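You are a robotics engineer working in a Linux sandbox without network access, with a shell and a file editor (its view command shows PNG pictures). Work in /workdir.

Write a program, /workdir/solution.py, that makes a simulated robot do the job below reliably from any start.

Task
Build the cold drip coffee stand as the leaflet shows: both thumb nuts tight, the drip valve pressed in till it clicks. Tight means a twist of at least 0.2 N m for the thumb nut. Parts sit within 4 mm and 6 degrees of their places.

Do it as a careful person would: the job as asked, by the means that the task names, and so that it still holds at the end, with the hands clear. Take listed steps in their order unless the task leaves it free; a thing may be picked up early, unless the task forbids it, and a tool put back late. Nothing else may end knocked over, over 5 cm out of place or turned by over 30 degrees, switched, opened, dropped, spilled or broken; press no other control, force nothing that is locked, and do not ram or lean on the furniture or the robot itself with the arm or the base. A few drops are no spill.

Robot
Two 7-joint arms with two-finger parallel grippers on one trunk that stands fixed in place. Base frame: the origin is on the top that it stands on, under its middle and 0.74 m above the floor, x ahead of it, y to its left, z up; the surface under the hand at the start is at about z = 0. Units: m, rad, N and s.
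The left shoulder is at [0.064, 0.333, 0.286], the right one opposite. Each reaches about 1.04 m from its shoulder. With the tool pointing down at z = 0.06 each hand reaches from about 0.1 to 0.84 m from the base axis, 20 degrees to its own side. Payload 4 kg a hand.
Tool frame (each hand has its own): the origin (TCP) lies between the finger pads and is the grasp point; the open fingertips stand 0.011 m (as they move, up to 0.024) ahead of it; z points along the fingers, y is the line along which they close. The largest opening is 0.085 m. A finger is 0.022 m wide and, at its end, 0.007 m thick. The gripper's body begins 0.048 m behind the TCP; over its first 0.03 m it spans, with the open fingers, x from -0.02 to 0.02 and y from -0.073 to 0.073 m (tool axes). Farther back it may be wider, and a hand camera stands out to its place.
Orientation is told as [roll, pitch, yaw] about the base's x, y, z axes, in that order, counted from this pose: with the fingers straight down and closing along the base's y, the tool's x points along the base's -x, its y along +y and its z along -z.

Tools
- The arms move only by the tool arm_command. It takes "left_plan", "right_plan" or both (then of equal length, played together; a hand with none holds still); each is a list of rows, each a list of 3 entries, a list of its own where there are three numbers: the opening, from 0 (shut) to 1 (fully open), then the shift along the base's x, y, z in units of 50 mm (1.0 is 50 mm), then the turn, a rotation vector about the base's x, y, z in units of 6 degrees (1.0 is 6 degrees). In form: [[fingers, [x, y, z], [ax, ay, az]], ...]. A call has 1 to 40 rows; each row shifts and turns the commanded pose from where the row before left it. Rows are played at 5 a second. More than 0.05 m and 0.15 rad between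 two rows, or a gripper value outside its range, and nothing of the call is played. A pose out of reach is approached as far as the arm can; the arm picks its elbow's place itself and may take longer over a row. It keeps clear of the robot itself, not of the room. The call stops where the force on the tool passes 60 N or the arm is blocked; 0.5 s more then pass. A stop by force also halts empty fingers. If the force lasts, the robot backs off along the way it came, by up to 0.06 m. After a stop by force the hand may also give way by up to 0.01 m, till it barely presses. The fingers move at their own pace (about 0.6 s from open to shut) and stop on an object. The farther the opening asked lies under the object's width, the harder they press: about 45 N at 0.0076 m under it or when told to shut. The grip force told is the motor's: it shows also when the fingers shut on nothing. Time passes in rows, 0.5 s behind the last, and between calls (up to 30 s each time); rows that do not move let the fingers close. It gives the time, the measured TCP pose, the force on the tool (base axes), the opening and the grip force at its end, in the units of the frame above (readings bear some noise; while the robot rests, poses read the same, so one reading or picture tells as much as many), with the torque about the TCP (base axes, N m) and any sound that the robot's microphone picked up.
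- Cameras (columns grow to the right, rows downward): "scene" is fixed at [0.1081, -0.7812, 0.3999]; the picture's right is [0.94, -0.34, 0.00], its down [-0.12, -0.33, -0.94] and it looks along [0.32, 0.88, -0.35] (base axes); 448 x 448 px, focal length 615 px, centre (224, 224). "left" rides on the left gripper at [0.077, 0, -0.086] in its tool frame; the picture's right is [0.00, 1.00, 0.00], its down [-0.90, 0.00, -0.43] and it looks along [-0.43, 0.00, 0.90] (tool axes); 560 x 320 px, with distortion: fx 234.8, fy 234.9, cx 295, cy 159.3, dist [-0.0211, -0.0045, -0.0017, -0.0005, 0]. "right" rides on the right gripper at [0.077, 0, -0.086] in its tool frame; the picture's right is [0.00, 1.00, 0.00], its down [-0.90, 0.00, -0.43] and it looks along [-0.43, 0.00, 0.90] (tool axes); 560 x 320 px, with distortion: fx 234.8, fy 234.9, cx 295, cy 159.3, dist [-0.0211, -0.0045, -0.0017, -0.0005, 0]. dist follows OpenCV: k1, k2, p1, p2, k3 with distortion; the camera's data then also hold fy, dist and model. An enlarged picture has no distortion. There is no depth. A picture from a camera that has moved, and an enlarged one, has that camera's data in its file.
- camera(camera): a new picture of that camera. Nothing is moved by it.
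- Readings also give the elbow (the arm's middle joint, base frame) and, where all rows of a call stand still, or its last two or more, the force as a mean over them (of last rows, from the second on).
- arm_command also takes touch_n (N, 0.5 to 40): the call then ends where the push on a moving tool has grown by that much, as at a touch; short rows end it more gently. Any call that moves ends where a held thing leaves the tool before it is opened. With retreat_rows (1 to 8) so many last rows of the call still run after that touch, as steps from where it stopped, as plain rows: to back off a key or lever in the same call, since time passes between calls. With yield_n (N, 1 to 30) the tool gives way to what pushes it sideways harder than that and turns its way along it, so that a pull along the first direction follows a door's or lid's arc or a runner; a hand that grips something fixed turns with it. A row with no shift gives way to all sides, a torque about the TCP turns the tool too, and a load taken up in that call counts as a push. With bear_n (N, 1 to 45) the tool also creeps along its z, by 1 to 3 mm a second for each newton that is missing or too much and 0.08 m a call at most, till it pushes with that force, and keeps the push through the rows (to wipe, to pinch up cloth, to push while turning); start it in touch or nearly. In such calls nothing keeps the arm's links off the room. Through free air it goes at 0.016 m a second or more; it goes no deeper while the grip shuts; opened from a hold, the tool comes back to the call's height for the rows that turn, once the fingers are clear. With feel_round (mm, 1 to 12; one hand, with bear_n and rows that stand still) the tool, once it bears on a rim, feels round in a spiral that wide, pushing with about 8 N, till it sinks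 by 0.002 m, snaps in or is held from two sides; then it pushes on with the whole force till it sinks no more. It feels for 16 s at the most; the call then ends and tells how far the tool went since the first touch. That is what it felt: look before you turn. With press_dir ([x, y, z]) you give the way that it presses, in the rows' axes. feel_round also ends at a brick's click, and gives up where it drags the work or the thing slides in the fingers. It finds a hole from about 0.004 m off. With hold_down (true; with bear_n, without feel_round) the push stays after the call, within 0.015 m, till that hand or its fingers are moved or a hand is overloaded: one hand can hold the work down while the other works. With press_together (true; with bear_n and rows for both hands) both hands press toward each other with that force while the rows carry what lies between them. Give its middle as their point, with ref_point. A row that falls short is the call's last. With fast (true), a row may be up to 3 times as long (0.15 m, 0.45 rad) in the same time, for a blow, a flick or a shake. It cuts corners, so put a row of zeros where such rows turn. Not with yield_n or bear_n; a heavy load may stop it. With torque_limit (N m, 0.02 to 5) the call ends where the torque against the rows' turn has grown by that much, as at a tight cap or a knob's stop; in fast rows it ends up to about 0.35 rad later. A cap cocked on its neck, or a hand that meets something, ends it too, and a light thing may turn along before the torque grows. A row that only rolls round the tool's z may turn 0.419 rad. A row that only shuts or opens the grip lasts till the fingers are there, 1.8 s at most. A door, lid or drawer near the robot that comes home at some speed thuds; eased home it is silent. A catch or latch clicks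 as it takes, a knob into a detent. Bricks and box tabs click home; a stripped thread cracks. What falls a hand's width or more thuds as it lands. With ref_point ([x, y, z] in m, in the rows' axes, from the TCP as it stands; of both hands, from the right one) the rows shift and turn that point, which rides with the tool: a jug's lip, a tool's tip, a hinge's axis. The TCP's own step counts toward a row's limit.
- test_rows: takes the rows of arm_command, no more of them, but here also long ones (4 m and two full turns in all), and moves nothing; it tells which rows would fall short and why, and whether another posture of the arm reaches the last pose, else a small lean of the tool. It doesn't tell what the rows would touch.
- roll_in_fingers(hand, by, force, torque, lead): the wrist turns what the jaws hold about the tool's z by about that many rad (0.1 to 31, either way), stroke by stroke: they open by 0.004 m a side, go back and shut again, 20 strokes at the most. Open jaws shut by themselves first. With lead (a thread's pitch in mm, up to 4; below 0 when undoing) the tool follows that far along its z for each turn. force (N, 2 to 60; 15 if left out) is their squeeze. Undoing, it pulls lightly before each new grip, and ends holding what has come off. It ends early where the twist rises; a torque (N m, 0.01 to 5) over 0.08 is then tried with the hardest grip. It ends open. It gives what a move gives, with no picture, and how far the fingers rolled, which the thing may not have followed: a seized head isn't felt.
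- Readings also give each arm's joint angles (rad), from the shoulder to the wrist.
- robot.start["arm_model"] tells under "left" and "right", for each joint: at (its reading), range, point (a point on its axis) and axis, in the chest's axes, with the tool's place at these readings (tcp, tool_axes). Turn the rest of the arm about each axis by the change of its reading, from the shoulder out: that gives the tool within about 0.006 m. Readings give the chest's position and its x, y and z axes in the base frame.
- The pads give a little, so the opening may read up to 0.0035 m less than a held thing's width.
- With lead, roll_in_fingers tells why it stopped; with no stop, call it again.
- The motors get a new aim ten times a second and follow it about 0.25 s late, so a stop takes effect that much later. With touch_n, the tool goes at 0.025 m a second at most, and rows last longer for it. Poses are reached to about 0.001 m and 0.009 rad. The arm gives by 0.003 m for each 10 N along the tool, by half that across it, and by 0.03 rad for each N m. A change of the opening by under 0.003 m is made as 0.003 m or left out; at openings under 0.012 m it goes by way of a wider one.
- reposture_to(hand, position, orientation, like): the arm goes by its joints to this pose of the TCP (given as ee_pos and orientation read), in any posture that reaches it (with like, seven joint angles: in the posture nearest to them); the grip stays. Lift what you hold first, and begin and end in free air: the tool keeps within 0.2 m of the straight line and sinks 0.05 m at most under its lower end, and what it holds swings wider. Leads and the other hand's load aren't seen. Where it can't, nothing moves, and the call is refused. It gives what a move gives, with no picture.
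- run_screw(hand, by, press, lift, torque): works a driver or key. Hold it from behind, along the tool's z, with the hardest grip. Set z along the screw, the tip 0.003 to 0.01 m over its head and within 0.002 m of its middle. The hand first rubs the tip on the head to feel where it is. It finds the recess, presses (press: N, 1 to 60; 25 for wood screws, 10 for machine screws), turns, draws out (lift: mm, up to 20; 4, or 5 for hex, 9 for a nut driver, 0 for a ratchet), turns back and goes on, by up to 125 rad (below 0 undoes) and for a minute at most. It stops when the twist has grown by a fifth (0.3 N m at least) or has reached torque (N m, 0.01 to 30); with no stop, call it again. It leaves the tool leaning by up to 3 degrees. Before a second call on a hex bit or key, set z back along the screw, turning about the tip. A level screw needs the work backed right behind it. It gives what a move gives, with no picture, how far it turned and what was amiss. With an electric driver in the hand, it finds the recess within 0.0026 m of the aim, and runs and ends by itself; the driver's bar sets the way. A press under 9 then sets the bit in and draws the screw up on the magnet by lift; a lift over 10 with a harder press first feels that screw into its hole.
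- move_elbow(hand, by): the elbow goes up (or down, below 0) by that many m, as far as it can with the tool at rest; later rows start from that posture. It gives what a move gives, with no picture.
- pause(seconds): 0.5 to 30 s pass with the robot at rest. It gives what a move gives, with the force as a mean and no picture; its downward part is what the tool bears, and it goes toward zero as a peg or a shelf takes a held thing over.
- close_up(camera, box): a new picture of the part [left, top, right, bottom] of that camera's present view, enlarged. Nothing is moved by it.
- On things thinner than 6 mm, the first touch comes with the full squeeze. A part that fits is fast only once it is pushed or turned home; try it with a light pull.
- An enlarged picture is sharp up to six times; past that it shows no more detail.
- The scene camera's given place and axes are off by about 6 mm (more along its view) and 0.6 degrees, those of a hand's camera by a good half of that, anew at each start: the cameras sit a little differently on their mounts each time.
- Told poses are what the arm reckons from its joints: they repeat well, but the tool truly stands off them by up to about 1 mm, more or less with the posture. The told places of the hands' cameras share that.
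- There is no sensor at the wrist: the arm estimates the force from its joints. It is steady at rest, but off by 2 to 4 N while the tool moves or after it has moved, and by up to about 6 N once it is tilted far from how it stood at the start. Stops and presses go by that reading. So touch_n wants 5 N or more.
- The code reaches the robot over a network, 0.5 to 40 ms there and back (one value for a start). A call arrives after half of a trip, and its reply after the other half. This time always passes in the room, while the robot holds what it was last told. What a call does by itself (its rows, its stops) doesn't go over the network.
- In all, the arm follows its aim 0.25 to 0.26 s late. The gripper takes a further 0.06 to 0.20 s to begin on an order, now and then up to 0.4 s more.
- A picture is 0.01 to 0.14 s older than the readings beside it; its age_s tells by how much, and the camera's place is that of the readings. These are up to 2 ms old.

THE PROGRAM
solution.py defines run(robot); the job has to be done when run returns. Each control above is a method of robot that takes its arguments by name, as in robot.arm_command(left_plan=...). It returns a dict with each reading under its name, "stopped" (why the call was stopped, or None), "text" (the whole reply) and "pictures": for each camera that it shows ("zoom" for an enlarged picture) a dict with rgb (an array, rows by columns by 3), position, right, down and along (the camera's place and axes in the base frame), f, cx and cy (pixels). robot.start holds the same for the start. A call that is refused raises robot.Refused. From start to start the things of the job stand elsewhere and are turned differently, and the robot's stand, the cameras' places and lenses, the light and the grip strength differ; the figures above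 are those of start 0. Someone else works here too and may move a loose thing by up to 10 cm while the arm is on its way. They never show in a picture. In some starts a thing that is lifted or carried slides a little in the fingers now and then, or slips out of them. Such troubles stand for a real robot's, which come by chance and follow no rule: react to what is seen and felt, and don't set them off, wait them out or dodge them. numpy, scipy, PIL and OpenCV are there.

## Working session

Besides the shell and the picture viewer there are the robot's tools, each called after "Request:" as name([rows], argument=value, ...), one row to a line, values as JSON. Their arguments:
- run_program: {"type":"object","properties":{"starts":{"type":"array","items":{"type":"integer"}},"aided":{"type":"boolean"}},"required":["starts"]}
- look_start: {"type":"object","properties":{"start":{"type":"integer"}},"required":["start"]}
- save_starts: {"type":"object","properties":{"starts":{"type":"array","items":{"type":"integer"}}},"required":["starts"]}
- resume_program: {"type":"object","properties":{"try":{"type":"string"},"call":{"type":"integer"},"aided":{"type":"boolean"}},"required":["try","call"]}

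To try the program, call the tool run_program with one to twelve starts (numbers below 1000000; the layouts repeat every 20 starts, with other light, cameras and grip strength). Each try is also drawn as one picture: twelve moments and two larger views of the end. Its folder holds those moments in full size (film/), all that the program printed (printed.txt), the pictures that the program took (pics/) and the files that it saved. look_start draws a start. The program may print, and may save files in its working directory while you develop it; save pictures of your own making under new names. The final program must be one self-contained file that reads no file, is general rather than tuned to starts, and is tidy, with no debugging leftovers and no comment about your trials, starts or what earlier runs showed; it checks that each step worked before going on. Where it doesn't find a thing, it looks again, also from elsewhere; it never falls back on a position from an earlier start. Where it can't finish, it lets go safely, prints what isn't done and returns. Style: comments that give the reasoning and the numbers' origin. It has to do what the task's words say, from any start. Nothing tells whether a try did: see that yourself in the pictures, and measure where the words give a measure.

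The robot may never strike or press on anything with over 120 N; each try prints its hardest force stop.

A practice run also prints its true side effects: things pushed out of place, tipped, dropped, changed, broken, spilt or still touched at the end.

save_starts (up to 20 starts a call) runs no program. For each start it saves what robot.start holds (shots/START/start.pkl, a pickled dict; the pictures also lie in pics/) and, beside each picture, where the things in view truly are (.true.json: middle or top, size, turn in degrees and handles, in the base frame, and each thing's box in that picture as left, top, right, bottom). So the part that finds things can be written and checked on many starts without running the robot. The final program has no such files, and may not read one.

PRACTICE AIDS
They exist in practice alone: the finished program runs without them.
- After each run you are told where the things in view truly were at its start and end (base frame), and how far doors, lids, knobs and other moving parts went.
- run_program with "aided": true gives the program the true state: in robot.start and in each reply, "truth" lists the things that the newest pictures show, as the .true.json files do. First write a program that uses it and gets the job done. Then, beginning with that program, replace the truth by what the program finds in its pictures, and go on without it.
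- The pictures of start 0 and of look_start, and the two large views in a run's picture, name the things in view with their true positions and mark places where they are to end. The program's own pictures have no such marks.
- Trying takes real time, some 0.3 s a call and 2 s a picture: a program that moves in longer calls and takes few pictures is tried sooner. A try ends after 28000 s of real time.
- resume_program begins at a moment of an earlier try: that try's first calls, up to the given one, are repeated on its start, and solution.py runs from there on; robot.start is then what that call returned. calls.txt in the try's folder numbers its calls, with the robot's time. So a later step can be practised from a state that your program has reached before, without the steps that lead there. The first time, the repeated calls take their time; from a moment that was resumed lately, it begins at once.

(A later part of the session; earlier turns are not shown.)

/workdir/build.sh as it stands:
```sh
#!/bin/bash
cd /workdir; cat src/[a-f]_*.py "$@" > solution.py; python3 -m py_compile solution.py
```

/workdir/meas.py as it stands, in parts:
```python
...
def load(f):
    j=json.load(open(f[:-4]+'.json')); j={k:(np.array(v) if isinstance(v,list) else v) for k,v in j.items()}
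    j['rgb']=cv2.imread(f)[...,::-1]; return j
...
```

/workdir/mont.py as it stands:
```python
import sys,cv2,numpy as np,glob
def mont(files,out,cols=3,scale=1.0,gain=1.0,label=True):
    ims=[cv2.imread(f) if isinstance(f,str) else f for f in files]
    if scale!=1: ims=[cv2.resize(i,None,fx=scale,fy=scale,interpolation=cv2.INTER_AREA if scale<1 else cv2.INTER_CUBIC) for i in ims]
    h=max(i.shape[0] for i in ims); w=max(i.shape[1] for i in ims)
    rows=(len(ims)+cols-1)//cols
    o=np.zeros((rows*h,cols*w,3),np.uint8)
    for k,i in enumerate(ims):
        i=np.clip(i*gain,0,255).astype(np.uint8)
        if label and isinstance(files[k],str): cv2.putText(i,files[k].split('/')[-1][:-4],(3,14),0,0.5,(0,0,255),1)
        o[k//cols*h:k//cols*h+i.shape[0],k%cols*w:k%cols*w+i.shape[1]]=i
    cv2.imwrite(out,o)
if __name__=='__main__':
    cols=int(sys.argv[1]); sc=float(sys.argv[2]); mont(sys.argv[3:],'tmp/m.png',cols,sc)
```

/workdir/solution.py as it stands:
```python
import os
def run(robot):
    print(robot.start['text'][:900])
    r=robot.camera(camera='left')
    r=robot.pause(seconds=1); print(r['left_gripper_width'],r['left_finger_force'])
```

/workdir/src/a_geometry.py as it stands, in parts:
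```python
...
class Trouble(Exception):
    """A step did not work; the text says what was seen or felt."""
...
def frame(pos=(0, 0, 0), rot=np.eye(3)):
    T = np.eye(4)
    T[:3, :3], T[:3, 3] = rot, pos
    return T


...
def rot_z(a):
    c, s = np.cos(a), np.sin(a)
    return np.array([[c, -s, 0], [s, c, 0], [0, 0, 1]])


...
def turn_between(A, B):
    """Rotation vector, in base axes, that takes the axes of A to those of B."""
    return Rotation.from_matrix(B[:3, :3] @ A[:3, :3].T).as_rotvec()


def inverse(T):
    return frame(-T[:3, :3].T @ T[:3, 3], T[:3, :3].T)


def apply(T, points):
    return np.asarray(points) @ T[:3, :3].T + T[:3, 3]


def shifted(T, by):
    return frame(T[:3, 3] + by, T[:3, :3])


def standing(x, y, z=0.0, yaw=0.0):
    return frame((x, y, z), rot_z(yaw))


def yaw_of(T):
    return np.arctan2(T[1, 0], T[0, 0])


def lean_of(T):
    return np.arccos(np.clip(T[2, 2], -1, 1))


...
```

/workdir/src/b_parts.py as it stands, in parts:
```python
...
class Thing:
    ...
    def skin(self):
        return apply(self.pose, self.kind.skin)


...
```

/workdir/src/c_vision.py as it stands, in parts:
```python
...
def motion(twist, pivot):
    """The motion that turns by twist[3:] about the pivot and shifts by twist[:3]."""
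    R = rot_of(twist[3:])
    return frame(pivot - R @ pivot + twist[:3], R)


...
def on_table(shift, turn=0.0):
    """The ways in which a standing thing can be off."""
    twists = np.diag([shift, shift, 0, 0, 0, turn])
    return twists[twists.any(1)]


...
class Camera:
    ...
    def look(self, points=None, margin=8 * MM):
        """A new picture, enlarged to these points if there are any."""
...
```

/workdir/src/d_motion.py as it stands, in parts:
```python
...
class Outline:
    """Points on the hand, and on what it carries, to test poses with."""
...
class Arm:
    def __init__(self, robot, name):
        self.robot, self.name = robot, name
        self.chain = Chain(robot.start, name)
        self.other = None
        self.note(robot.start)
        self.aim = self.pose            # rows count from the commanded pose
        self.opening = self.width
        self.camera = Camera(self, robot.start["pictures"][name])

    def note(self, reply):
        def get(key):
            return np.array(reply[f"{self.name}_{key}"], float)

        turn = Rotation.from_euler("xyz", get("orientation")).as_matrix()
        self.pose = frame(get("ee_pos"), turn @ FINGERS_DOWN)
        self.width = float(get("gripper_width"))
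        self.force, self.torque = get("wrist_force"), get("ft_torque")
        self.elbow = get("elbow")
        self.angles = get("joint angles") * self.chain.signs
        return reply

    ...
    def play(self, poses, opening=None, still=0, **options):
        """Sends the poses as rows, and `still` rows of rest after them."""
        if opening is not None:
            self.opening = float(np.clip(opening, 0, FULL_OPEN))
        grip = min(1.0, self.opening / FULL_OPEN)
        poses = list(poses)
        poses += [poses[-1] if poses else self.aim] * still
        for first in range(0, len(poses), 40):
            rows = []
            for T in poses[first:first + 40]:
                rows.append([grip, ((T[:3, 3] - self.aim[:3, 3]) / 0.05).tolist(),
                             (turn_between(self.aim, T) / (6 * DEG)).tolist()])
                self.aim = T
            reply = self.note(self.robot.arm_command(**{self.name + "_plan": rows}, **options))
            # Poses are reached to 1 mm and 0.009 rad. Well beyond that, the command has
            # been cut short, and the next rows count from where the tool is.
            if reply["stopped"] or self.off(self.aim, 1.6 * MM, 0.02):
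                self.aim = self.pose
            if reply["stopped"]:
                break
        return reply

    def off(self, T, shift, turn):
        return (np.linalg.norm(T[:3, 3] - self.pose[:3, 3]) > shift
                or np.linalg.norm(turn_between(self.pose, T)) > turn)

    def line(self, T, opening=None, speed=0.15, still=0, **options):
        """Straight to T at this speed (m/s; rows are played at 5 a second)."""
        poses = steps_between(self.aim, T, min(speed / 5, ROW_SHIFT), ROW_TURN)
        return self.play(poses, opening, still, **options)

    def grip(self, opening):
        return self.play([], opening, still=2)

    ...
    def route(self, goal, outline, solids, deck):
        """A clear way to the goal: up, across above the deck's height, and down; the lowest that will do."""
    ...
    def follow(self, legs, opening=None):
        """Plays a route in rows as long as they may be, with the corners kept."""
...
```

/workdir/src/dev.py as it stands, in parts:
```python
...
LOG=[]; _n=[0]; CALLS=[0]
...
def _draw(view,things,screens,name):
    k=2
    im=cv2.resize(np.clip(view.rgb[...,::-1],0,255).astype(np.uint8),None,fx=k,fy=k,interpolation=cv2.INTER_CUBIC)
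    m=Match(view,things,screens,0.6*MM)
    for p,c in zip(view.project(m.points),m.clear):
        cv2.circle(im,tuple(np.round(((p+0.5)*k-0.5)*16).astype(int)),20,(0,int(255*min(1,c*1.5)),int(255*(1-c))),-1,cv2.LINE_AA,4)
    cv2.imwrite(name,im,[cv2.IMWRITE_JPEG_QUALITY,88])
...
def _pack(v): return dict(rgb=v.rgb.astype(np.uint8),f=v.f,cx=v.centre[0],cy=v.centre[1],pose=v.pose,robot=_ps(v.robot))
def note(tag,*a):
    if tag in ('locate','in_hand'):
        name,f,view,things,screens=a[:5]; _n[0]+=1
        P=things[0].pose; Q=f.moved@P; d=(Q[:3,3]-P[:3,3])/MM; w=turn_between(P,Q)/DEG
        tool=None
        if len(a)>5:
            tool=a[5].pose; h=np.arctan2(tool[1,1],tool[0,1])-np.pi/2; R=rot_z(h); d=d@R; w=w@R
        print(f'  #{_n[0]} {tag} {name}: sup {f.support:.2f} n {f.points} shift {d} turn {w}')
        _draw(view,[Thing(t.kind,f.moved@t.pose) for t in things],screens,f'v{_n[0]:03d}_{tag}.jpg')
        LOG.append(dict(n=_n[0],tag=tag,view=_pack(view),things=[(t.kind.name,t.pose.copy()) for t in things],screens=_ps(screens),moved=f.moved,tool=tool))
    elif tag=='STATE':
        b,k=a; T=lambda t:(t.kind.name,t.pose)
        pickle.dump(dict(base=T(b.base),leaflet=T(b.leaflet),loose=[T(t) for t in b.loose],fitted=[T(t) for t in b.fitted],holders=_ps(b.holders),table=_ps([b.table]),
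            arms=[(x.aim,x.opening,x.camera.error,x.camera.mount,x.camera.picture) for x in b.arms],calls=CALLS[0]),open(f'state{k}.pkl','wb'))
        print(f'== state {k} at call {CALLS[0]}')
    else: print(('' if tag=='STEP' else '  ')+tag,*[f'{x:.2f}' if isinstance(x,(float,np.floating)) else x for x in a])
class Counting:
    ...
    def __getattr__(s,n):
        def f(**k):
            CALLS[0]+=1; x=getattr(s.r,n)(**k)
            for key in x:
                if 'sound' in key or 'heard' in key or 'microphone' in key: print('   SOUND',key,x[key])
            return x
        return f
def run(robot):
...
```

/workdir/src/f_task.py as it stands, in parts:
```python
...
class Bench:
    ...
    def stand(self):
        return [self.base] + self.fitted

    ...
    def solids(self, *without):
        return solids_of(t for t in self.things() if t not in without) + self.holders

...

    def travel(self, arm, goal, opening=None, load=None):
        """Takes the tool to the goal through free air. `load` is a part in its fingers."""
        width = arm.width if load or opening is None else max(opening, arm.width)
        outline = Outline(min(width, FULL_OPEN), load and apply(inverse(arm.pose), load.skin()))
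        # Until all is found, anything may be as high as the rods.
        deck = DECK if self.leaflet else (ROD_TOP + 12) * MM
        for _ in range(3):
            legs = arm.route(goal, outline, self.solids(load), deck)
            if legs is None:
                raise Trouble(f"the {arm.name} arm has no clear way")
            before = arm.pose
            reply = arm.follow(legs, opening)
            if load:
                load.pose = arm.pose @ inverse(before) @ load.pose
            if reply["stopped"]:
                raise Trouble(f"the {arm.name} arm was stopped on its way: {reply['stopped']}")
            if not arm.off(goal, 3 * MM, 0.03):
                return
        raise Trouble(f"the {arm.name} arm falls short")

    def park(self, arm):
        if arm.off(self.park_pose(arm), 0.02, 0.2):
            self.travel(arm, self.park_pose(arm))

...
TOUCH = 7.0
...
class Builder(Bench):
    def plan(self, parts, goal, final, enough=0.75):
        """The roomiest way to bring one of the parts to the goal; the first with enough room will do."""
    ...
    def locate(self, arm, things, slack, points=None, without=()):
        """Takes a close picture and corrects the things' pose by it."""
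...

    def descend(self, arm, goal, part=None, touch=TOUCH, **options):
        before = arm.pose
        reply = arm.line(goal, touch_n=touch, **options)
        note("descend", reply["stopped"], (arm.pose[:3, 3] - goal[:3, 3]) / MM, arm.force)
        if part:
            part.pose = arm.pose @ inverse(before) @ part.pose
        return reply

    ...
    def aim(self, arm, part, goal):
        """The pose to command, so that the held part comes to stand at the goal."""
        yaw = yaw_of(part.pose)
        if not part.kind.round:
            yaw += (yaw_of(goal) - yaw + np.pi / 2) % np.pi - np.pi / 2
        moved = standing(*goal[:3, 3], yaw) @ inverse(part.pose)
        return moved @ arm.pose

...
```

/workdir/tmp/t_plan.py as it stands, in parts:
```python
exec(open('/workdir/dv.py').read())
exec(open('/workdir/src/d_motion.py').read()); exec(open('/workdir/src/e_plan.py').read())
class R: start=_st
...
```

```bash
cd /workdir && rm -rf .git; mkdir -p bak && cp -r src bak/src_0645 && python3 - <<'E'
s=open('src/d_motion.py').read()
s=s.replace('''        self.other = None
        self.note(robot.start)''','''        self.other, self.load = None, None
        self.note(robot.start)''')
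s=s.replace('''        self.pose = frame(get("ee_pos"), turn @ FINGERS_DOWN)
''','''        pose = frame(get("ee_pos"), turn @ FINGERS_DOWN)
        if self.load:
            self.load.pose = pose @ inverse(self.pose) @ self.load.pose
        self.pose = pose
''')
s=s.replace('''            # Poses are reached to 1 mm and 0.009 rad. Well beyond that, the command has
            # been cut short, and the next rows count from where the tool is.
            if reply["stopped"] or self.off(self.aim, 1.6 * MM, 0.02):
                self.aim = self.pose
            if reply["stopped"]:
                break
        return reply
''','''            # Poses are reached to 1 mm and 0.009 rad. Well beyond that, the command has
            # been cut short, and the next rows count from where the tool is.
            if reply["stopped"] or self.off(self.aim, 4 * MM, 0.03):
                note("short", reply["stopped"], (self.aim[:3, 3] - self.pose[:3, 3]) / MM, reply["stopped"] or reply["text"][-300:])
                self.aim = self.pose
            if self.load and self.width < self.held_width - 4 * MM:
                part, self.load = self.load, None
                raise Trouble(f"the {part.kind.name} has slipped out of the fingers")
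            if reply["stopped"]:
                break
        return reply
''')
open('src/d_motion.py','w').write(s)

s=open('src/f_task.py').read()
a=s.index("    def travel(self, arm, goal")
b=s.index("    def park(self, arm):")
s=s[:a]+'''    def travel(self, arm, goal, opening=None):
        """Takes the tool, and what it holds, to the goal through free air."""
        width = arm.width if opening is None else max(opening, arm.width)
        outline = Outline(min(width, FULL_OPEN), arm.load and apply(inverse(arm.pose), arm.load.skin()))
        # Until all is found, anything may be as high as the rods.
        deck = DECK if self.leaflet else (ROD_TOP + 12) * MM
        for _ in range(3):
            legs = arm.route(goal, outline, self.solids(arm.load), deck)
            if legs is None:
                raise Trouble(f"the {arm.name} arm has no clear way")
            reply = arm.follow(legs, opening)
            if reply["stopped"]:
                raise Trouble(f"the {arm.name} arm was stopped on its way: {reply['stopped']}")
            if not arm.off(goal, 3 * MM, 0.03):
                return
        raise Trouble(f"the {arm.name} arm falls short")

'''+s[b:]
a=s.index("    def descend(self, arm, goal")
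s=s[:a]+'''    def lower(self, arm, by, touch=TOUCH, still=1):
        """Goes straight down; tells whether something was touched on the way."""
        before = arm.aim
        reply = arm.line(shifted(arm.aim, -UP * by), touch_n=touch, still=still)
        if reply["stopped"]:
            arm.aim = shifted(before, UP * (arm.pose[2, 3] - before[2, 3]))
        note("lower", by / MM, bool(reply["stopped"]), (arm.pose[:3, 3] - before[:3, 3]) / MM, arm.force)
        return bool(reply["stopped"])

    def lift(self, arm, height):
        reply = arm.line(shifted(arm.aim, UP * max(0, height - arm.aim[2, 3])), speed=0.1, still=1)
        if reply["stopped"]:
            raise Trouble(f"the {arm.name} arm was stopped as it rose: {reply['stopped']}")

    def in_hand(self, arm, view=None):
        """Takes a close picture of the held part and corrects its pose by it."""
        part, none = arm.load, np.zeros(3)
        x, y, z = arm.pose[:3, :3].T
        slack = [np.r_[6 * MM * x, none], np.r_[6 * MM * z, none], np.r_[none, 4 * DEG * y], np.r_[0.4 * MM * y, none]]
        view = view or arm.camera.look(part.skin(), 10 * MM)
        found = fit([view], [part], [], slack, arm.pose[:3, 3] + 0.012 * z)
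        note("in_hand", part.kind.name, found, view, [part], [], arm)
        return found

    def pick(self, move):
        arm, hold, part = move.arm, move.hold, move.part
        self.park(arm.other)
        self.travel(arm, move.pick.above, hold.opening)
        before = part.pose
        if not self.locate(arm, [part], on_table(8 * MM, 0 if part.kind.round else 3 * DEG)):
            raise Trouble(f"the {part.kind.name} is not where it was")
        moved = part.pose @ inverse(before)
        arm.line(moved @ move.pick.above)
        if self.lower(arm, arm.aim[2, 3] - move.pick.pose[2, 3], still=2):
            raise Trouble("the fingers met something")
        if not self.locate(arm, [part], on_table(3 * MM, 0 if part.kind.round else 1 * DEG)):
            raise Trouble(f"the {part.kind.name} is not between the fingers")
        note("at grip", (inverse(arm.pose) @ part.pose @ inverse(before) @ move.pick.pose)[:3, 3] / MM)
        arm.grip(0.0)
        note("grip", arm.width / MM, arm.force)
        if abs(arm.width - hold.width) > 4 * MM:
            raise Trouble(f"the fingers shut to {arm.width / MM:.0f} mm on the {part.kind.name}")
        # The pads have drawn it to their middle, and square to them.
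        y = arm.pose[:3, 1]
        part.pose = shifted(part.pose, y * (y @ (arm.pose[:3, 3] - part.pose[:3, 3])))
        if not part.kind.round:
            turn = (np.arctan2(y[1], y[0]) - yaw_of(part.pose)) % np.pi - np.pi / 2
            part.pose = part.pose @ frame(rot=rot_z(turn))
        arm.load, arm.held_width = part, arm.width
        self.lift(arm, move.pick.above[2, 3])
        self.in_hand(arm)

    def error(self, part, goal):
        """The motion that would make the part stand at the goal."""
        yaw = yaw_of(part.pose)
        if not part.kind.round:
            yaw += (yaw_of(goal) - yaw + np.pi / 2) % np.pi - np.pi / 2
        return standing(*goal[:3, 3], yaw) @ inverse(part.pose)

    def align(self, arm, goal):
        """Steers the held part to the goal. Small errors add up in the command until the joints give."""
        part = arm.load
        marks = np.array([[0, 0, 0]] if part.kind.round else [[x * MM, 0, 0] for x in RODS])
        arm.line(self.error(part, goal) @ arm.pose, speed=0.05, still=1)
        for _ in range(6):
            at = apply(part.pose, marks)
            off = apply(self.error(part, goal), at) - at
            note("align", off.ravel() / MM, lean_of(part.pose) / DEG)
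            if np.abs(off[:, :2]).max() < 0.25 * MM:
                break
            turn = turn_between(np.eye(4), self.error(part, goal)) * UP
            arm.line(motion(np.r_[off.mean(0) * [1, 1, 0], turn], part.pose[:3, 3]) @ arm.aim, still=1)

    def put(self, move, step):
        arm, hold, part = move.arm, move.hold, move.part
        self.travel(arm, move.put.above)
        self.in_hand(arm)
        self.locate(arm, self.stand(), on_table(8 * MM, 2 * DEG), without=[part])
        into = [t for t in self.stand() if t.kind is step.into][-1]

        def goal(z):
            T = self.base.pose @ step.place
            if into is not self.base:
                T[:2, 3] = into.pose[:2, 3]
            T[2, 3] = z
            return T

        seat = step.place[2, 3]
        arm.line(self.error(part, goal(part.pose[2, 3])) @ arm.pose)
        if self.lower(arm, part.pose[2, 3] - step.mouth - 12 * MM):
            raise Trouble("met something")
        around = apply(goal(step.mouth), part.kind.skin * [1, 1, 0])
        self.locate(arm, self.stand() if into is self.base else [into], on_table(3 * MM),
                    np.vstack([around - UP * 0.03, around + UP * 0.02]))
        self.align(arm, goal(step.mouth + 4 * MM))
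        note("shot", arm.camera.look(around, 10 * MM), arm, self)
        self.lower(arm, part.pose[2, 3] - seat + 8 * MM)
        note("seat", (part.pose[2, 3] - seat) / MM, (part.pose[:2, 3] - goal(0)[:2, 3]) / MM)
        self.in_hand(arm)
        if step.kind is NUT:
            self.screw(arm, part)
        elif step.kind is VALVE:
            self.lower(arm, 15 * MM, touch=35)
        elif part.pose[2, 3] > seat + 4.5 * MM:
            raise Trouble(f"the {part.kind.name} stops {(part.pose[2, 3] - seat) / MM:.0f} mm short")
        seat = part.pose[2, 3] if step.kind not in (NUT, VALVE) else seat
        arm.load = None
        arm.grip(hold.release)
        part.pose = goal(seat)
        self.loose.remove(part)
        self.fitted.append(part)
        self.lift(arm, move.put.above[2, 3])
        self.locate(arm, [part], np.diag([3 * MM, 3 * MM, 3 * MM, 0, 0, 0])[:3])
        part.pose[2, 3] = seat

    def screw(self, arm, part):
        arm.load = None
        for _ in range(6):
            reply = arm.note(self.robot.roll_in_fingers(hand=arm.name, by=31, force=15, torque=0.3, lead=1.25))
            arm.aim = arm.pose
            note("screw", reply["text"])
            if reply["stopped"]:
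                break

    def build(self, steps):
        for step in steps:
            for attempt in range(3):
                parts = [t for t in self.loose if t.kind is step.kind]
                move = self.plan(parts, self.base.pose @ step.place, True)
                note("STEP", step.kind.name, move and (move.arm.name, move.hold.tilt / DEG, move.hold.aside / MM, move.merit))
                home = move.part.pose
                try:
                    self.pick(move)
                except Trouble as trouble:
                    note("TROUBLE", trouble)
                    move.arm.grip(move.hold.opening)
                    move.part.pose = home
                    self.lift(move.arm, move.pick.above[2, 3])
                    continue
                self.put(move, step)
                break
            else:
                raise Trouble("gave up")
'''
open('src/f_task.py','w').write(s)

s=open('src/dev.py').read()
s=s.replace("    elif tag=='STATE':","""    elif tag=='shot':
        _n[0]+=1; view,arm,b=a; th=b.stand()+[arm.load]
        _draw(view,th,[],f'v{_n[0]:03d}_shot.jpg')
        LOG.append(dict(n=_n[0],tag=tag,view=_pack(view),things=[(t.kind.name,t.pose.copy()) for t in th],tool=arm.pose,truth=dict(TRUTH)))
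    elif tag=='STATE':""")
s=s.replace("moved=f.moved,tool=tool))","moved=f.moved,tool=tool,truth=dict(TRUTH)))")
s=s.replace("LOG=[]; ","LOG=[]; TRUTH={}; ")
s=s.replace("""            return x
""","""            TRUTH['last']=x.get('truth')
            if n=='arm_command' and x['text'].count('\\n')>22: print('   TEXT',x['text'].split('chest axes')[-1].split('\\n',1)[1].strip())
            return x
""")
open('src/dev.py','w').write(s)
E
./build.sh src/dev.py
```

```text
(no output)
```

Request:
run_program(starts=[24], aided=true)

```text
start 24: the program ran to its end; ended at 153 s after 68 calls; force stops 0; side effects: ct long is still touched; picture: runs/016_start24/film.png
truly, at the start (base frame, m): stand base middle [0.303, 0.05, 0.132], turned 128.0 degrees; long sleeve middle [0.501, 0.295, 0.07], turned -82.0 degrees; short sleeve middle [0.516, 0.196, 0.053], turned -82.0 degrees; stand shelf middle [0.2, 0.274, 0.017], turned -88.0 degrees; long sleeve middle [0.508, 0.245, 0.07], turned -82.0 degrees; short sleeve middle [0.523, 0.146, 0.053], turned -82.0 degrees; stand shelf middle [0.29, 0.277, 0.017], turned -88.0 degrees; coffee jug middle [0.446, -0.214, 0.046], turned -177.0 degrees; grounds cup middle [0.588, -0.418, 0.034], turned -112.0 degrees; water tank middle [0.509, -0.089, 0.051], turned 88.0 degrees; steel filter middle [0.503, 0.024, 0.023], turned 47.0 degrees; cup lid middle [0.246, -0.284, 0.008], turned -118.0 degrees; tank lid middle [0.441, -0.35, 0.008], turned 135.0 degrees; thumb nut middle [0.573, 0.498, 0.007], turned 93.0 degrees; thumb nut middle [0.622, 0.291, 0.007], turned -69.0 degrees; drip valve middle [0.529, -0.175, 0.066], turned -94.0 degrees
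truly, at the end (base frame, m): stand base middle [0.303, 0.05, 0.132], turned 128.0 degrees; long sleeve middle [0.25, 0.1, 0.324], turned 39.0 degrees; short sleeve middle [0.516, 0.196, 0.053], turned -82.0 degrees; stand shelf middle [0.2, 0.274, 0.017], turned -88.0 degrees; long sleeve middle [0.509, 0.245, 0.07], turned -82.0 degrees; short sleeve middle [0.523, 0.146, 0.053], turned -82.0 degrees; stand shelf middle [0.29, 0.277, 0.017], turned -88.0 degrees; coffee jug middle [0.446, -0.214, 0.046], turned -177.0 degrees; grounds cup middle [0.588, -0.418, 0.034], turned -112.0 degrees; water tank middle [0.509, -0.089, 0.051], turned 88.0 degrees; steel filter middle [0.503, 0.024, 0.023], turned 47.0 degrees; cup lid middle [0.246, -0.284, 0.008], turned -118.0 degrees; tank lid middle [0.441, -0.35, 0.008], turned 135.0 degrees; thumb nut middle [0.573, 0.498, 0.007], turned 93.0 degrees; thumb nut middle [0.622, 0.291, 0.007], turned -69.0 degrees; drip valve middle [0.529, -0.175, 0.066], turned -94.0 degrees
 long sleeve [0.5 0.3] 0.72
  detect long sleeve [0.51 0.25] 0.72
  detect short sleeve [0.52 0.15] 0.71
  detect short sleeve [0.52 0.2 ] 0.68
  detect water tank [ 0.51 -0.09] 0.44
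  detect grounds cup [ 0.59 -0.42] 0.48
  detect thumb nut [0.57 0.5 ] 0.73
  detect thumb nut [0.62 0.29] 0.72
  detect drip valve [ 0.53 -0.18] 0.44
  detect cup lid [ 0.25 -0.28] 0.79
  detect tank lid [ 0.44 -0.35] 0.75
  detect filter [0.5  0.02] 0.63
  detect jug [ 0.45 -0.21] 0.39
cal [(array([-1.59, -1.32,  0.04]), array([-3.6 , -0.77, -0.73])), (array([1.54, 2.55, 4.89]), array([-2.83, -2.85,  3.25]))] [302.89  50.58] 128.0752551423032
== state 0 at call 43
STEP long sleeve ('left', 45.0, 0.0, 1.0)
  #1 locate long sleeve: sup 0.89 n 108 shift [0.36 0.76 0.  ] turn [0. 0. 0.]
  lower 48.15 False [  0.6   -0.31 -47.62] [ 1.1  1.1 -0.4]
  #2 locate long sleeve: sup 0.92 n 105 shift [ 8.5  -0.58  0.  ] turn [0. 0. 0.]
  at grip [-5.43 -1.17  6.16]
  grip 18.90 [ 1.   0.9 -0.2]
  #3 in_hand long sleeve: sup 0.93 n 87 shift [-7.37  0.54 -0.26] turn [-0.   -0.56  0.  ]
  #4 in_hand long sleeve: sup 0.93 n 78 shift [-7.53  0.48 -0.58] turn [0.  2.9 0. ]
  #5 locate base: sup 0.73 n 66 shift [0.37 0.27 0.  ] turn [0.   0.   0.23]
  lower 13.33 False [  1.06   0.4  -12.91] [-0.1 -1.8  0. ]
  #6 locate base: sup 0.61 n 34 shift [-3.04 -0.13  0.  ] turn [0. 0. 0.]
  align [-0.64 -1.46 -0.41] 0.29
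  align [-0.23  0.71 -0.31] 0.29
  align [ 0.37 -0.49 -0.51] 0.29
  align [-0.23  0.51 -0.31] 0.29
  align [-0.13  0.51 -0.41] 0.29
  align [ 0.47 -0.29 -0.21] 0.29
  short stopped in row 1 (left hand): the force on the tool changed by as much as was asked; the commanded pose now lies on the row's line, as far along as the tool got [  -0.41   -0.35 -250.01] stopped in row 1 (left hand): the force on the tool changed by as much as was asked; the commanded pose now lies on the row's line, as far along as the tool got
  lower 254.11 True [ 0.41  0.35 -4.1 ] [-1.   1.2  1.7]
  seat 241.94 [0.02 0.5 ]
  #8 in_hand long sleeve: sup 0.94 n 78 shift [-7.76  0.58 -0.62] turn [-0.    3.41  0.  ]
Traceback (most recent call last):
  File "solution.py", line 1464, in run
    b.build(STEPS[k:k+1])
    ~~~~~~~^^^^^^^^^^^^^^
  File "solution.py", line 1395, in build
    self.put(move, step)
    ~~~~~~~~^^^^^^^^^^^^
  File "solution.py", line 1360, in put
    raise Trouble(f"the {part.kind.name} stops {(part.pose[2, 3] - seat) / MM:.0f} mm short")
<run_path>.Trouble: the long sleeve stops 242 mm short
```

```bash
cd /workdir && python3 mont.py 3 0.45 runs/016_start24/v00[2-8]*.jpg; python3 - <<'E'
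import pickle
L=pickle.load(open('/workdir/runs/016_start24/log.pkl','rb'))
for l in L:
    t=l['truth']['last']
    print(l['n'],l['tag'],l['things'][0][1][:3,3].round(4),[(x['centre'],x['tilt'],x['foot_top_z']) for x in t or [] if x['name']=='long sleeve'])
E
```

```text
1 locate [0.5005 0.2951 0.01  ] [([0.501, 0.295, 0.07], 0, [0.01, 0.13]), ([0.508, 0.245, 0.07], 0, [0.01, 0.13])]
2 locate [0.5013 0.2947 0.01  ] [([0.501, 0.295, 0.07], 0, [0.01, 0.13]), ([0.508, 0.245, 0.07], 0, [0.01, 0.13])]
3 in_hand [0.5013 0.287  0.0582] [([0.502, 0.295, 0.118], 0, [0.058, 0.178]), ([0.509, 0.245, 0.07], 0, [0.01, 0.13])]
4 in_hand [0.2679 0.1104 0.2887] [([0.261, 0.106, 0.349], 0, [0.289, 0.409]), ([0.509, 0.245, 0.07], 0, [0.01, 0.13])]
5 locate [0.3029 0.0506 0.    ] [([0.261, 0.106, 0.349], 0, [0.289, 0.409]), ([0.509, 0.245, 0.07], 0, [0.01, 0.13])]
6 locate [0.3031 0.051  0.    ] [([0.253, 0.103, 0.336], 0, [0.276, 0.396]), ([0.509, 0.245, 0.07], 0, [0.01, 0.13])]
7 shot [0.3005 0.0494 0.    ] [([0.25, 0.1, 0.328], 0, [0.268, 0.388]), ([0.509, 0.245, 0.07], 0, [0.01, 0.13])]
8 in_hand [0.2571 0.1048 0.2639] [([0.25, 0.1, 0.324], 0, [0.264, 0.384]), ([0.509, 0.245, 0.07], 0, [0.01, 0.13])]
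```

View /workdir/tmp/m.png

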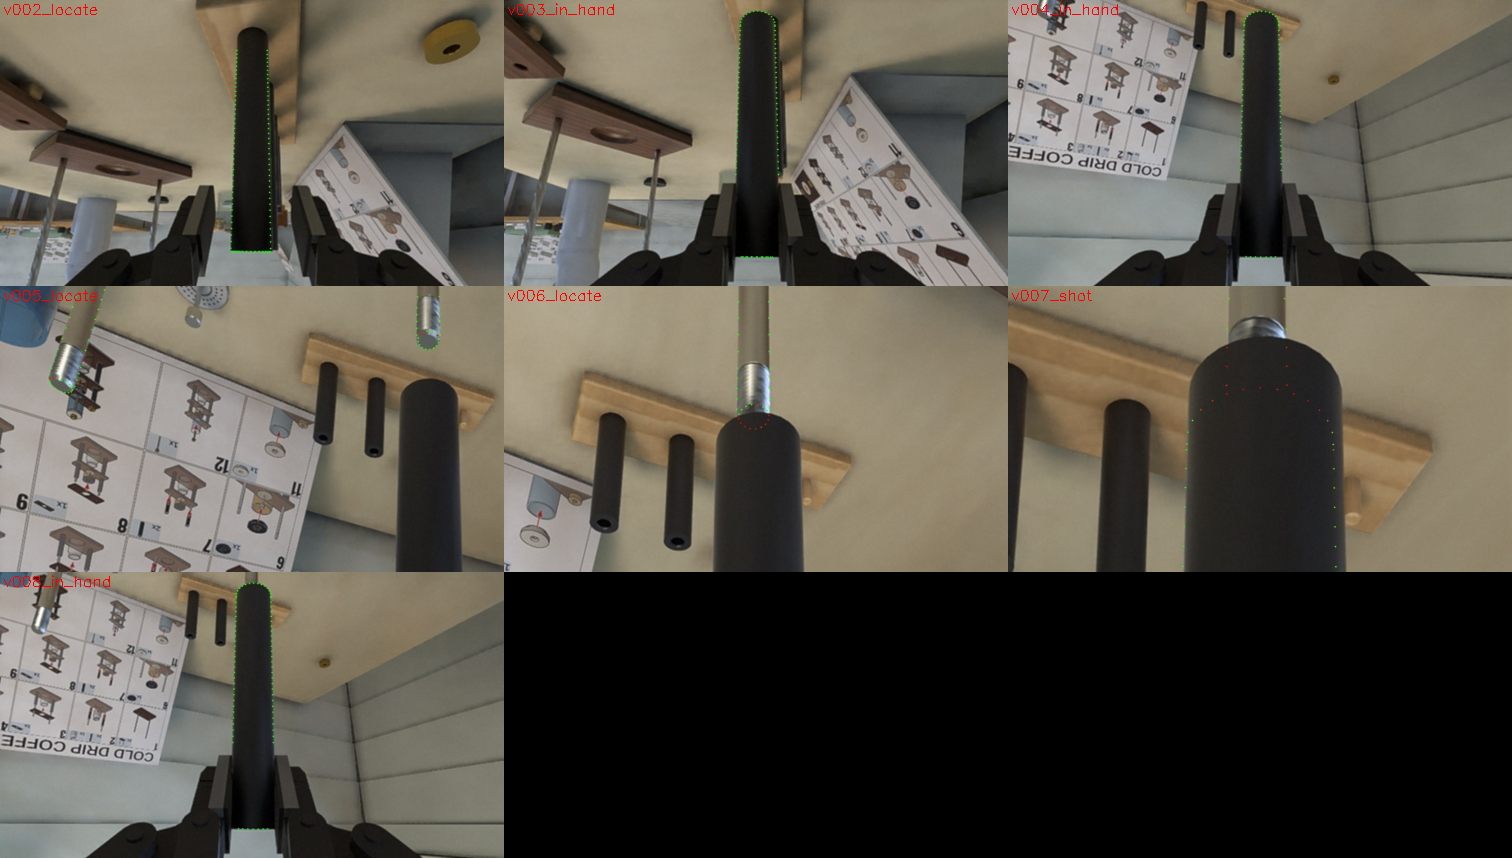

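```bash
cd /workdir && cat > solution.py <<'E'
import numpy as np
np.set_printoptions(precision=1,suppress=True,linewidth=200)
def run(robot):
    cmd=np.zeros(3); p0=np.array(robot.start['left_ee_pos']); o0=np.array(robot.start['left_orientation'])
    def go(rows,**k):
        nonlocal cmd
        r=robot.arm_command(left_plan=[[1,(np.array(d)/50).tolist(),[0,0,0]] for d in rows],**k)
        cmd=cmd+np.sum(rows,0); p=(np.array(r['left_ee_pos'])-p0)*1e3
        print('cmd',cmd,'err',p-cmd,'ori',(np.array(r['left_orientation'])-o0)*1e3)
    Z=[0,0,0]
    print('small y'); 
    for i in range(6): go([[0,0.3,0],Z])
    print('small x'); 
    for i in range(5): go([[-0.4,0,0],Z])
    print('down 2, y .3')
    for i in range(5): go([[0,-0.3,-2],Z])
    print('rest'); go([Z]*8); go([Z]*8)
    print('down 20 slow')
    for i in range(3): go([[0,0,-20],Z],touch_n=7)
    print('rest'); go([Z]*8)
    print('down 20')
    for i in range(3): go([[0,0,-20],Z])
    print('up3 down3 with y .4')
    for i in range(4): go([[0,0.4,3],[0,0,-3],Z])
    print('side 3 and back')
    for d in ([3,0,0],[-3,0,0],[0,3,0],[0,-3,0]): go([d,Z,[-x for x in d],Z])
E
```

```text
(no output)
```

Request:
run_program(starts=[24], aided=true)

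```text
start 24: the program ran to its end; ended at 39 s after 33 calls; force stops 0; side effects: none; picture: runs/017_start24/film.png
truly, at the start (base frame, m): stand base middle [0.303, 0.05, 0.132], turned 128.0 degrees; long sleeve middle [0.501, 0.295, 0.07], turned -82.0 degrees; short sleeve middle [0.516, 0.196, 0.053], turned -82.0 degrees; stand shelf middle [0.2, 0.274, 0.017], turned -88.0 degrees; long sleeve middle [0.508, 0.245, 0.07], turned -82.0 degrees; short sleeve middle [0.523, 0.146, 0.053], turned -82.0 degrees; stand shelf middle [0.29, 0.277, 0.017], turned -88.0 degrees; coffee jug middle [0.446, -0.214, 0.046], turned -177.0 degrees; grounds cup middle [0.588, -0.418, 0.034], turned -112.0 degrees; water tank middle [0.509, -0.089, 0.051], turned 88.0 degrees; steel filter middle [0.503, 0.024, 0.023], turned 47.0 degrees; cup lid middle [0.246, -0.284, 0.008], turned -118.0 degrees; tank lid middle [0.441, -0.35, 0.008], turned 135.0 degrees; thumb nut middle [0.573, 0.498, 0.007], turned 93.0 degrees; thumb nut middle [0.622, 0.291, 0.007], turned -69.0 degrees; drip valve middle [0.529, -0.175, 0.066], turned -94.0 degrees
truly, at the end (base frame, m): stand base middle [0.303, 0.05, 0.132], turned 128.0 degrees; long sleeve middle [0.501, 0.295, 0.07], turned -82.0 degrees; short sleeve middle [0.516, 0.196, 0.053], turned -82.0 degrees; stand shelf middle [0.2, 0.274, 0.017], turned -88.0 degrees; long sleeve middle [0.508, 0.245, 0.07], turned -82.0 degrees; short sleeve middle [0.523, 0.146, 0.053], turned -82.0 degrees; stand shelf middle [0.29, 0.277, 0.017], turned -88.0 degrees; coffee jug middle [0.446, -0.214, 0.046], turned -177.0 degrees; grounds cup middle [0.588, -0.418, 0.034], turned -112.0 degrees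; water tank middle [0.509, -0.089, 0.051], turned 88.0 degrees; steel filter middle [0.503, 0.024, 0.023], turned 47.0 degrees; cup lid middle [0.246, -0.284, 0.008], turned -118.0 degrees; tank lid middle [0.441, -0.35, 0.008], turned 135.0 degrees; thumb nut middle [0.573, 0.498, 0.007], turned 93.0 degrees; thumb nut middle [0.622, 0.291, 0.007], turned -69.0 degrees; drip valve middle [0.529, -0.175, 0.066], turned -94.0 degrees
small y
cmd [0.  0.3 0. ] err [-0.1 -0.  -0.2] ori [0. 0. 0.]
cmd [0.  0.6 0. ] err [-0.1 -0.2 -0.2] ori [0. 0. 0.]
cmd [0.  0.9 0. ] err [-0.1 -0.6 -0.2] ori [0. 0. 0.]
cmd [0.  1.2 0. ] err [0.  0.8 0.1] ori [0. 0. 0.]
cmd [0.  1.5 0. ] err [0.  0.5 0. ] ori [0. 0. 0.]
cmd [0.  1.8 0. ] err [0.  0.2 0. ] ori [0. 0. 0.]
small x
cmd [-0.4  1.8  0. ] err [0.4 0.1 0. ] ori [0. 0. 0.]
cmd [-0.8  1.8  0. ] err [-0.1  0.7 -0.1] ori [0. 0. 0.]
cmd [-1.2  1.8  0. ] err [-0.2 -0.1 -0.2] ori [0. 0. 0.]
cmd [-1.6  1.8  0. ] err [ 0.2 -0.  -0.2] ori [0. 0. 0.]
cmd [-2.   1.8  0. ] err [ 0.7 -0.  -0.2] ori [0. 0. 0.]
down 2, y .3
cmd [-2.   1.5 -2. ] err [ 0.4  0.4 -0.4] ori [0. 0. 0.]
cmd [-2.   1.2 -4. ] err [ 0.1  0.2 -0. ] ori [0. 0. 0.]
cmd [-2.   0.9 -6. ] err [-0.1  0.7 -0.4] ori [0. 0. 0.]
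cmd [-2.   0.6 -8. ] err [-0.6  0.1  0.3] ori [0. 0. 0.]
cmd [ -2.    0.3 -10. ] err [-0.8  0.4  0.4] ori [0. 0. 0.]
rest
cmd [ -2.    0.3 -10. ] err [-0.8  0.4  0.5] ori [0. 0. 0.]
cmd [ -2.    0.3 -10. ] err [-0.8  0.4  0.5] ori [0. 0. 0.]
down 20 slow
cmd [ -2.    0.3 -30. ] err [-0.7  0.7 -0.1] ori [0. 0. 0.]
cmd [ -2.    0.3 -50. ] err [-0.   0.3 -0. ] ori [0. 0. 0.]
cmd [ -2.    0.3 -70. ] err [-0.3  0.4  0.1] ori [0. 0. 0.]
rest
cmd [ -2.    0.3 -70. ] err [-0.3  0.5  0.3] ori [0. 0. 0.]
down 20
cmd [ -2.    0.3 -90. ] err [-0.1  0.4  0.1] ori [0. 0. 0.]
cmd [  -2.     0.3 -110. ] err [-0.2 -0.1  0.2] ori [ 0.  0. -1.]
cmd [  -2.     0.3 -130. ] err [-0.4  0.3 -0.1] ori [0. 2. 0.]
up3 down3 with y .4
cmd [  -2.     0.7 -130. ] err [-0.1  0.1 -0.4] ori [0. 0. 0.]
cmd [  -2.     1.1 -130. ] err [ 0.2  0.7 -0. ] ori [0. 0. 0.]
cmd [  -2.     1.5 -130. ] err [-0.   0.   0.4] ori [0. 0. 0.]
cmd [  -2.     1.9 -130. ] err [-0.3  0.7  0.1] ori [0. 0. 0.]
side 3 and back
cmd [  -2.     1.9 -130. ] err [-0.   0.6  0.1] ori [0. 0. 0.]
cmd [  -2.     1.9 -130. ] err [-0.2  0.6  0.3] ori [0. 0. 0.]
cmd [  -2.     1.9 -130. ] err [0.2 0.3 0.1] ori [0. 0. 0.]
cmd [  -2.     1.9 -130. ] err [0.2 0.2 0.1] ori [0. 0. 0.]
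```

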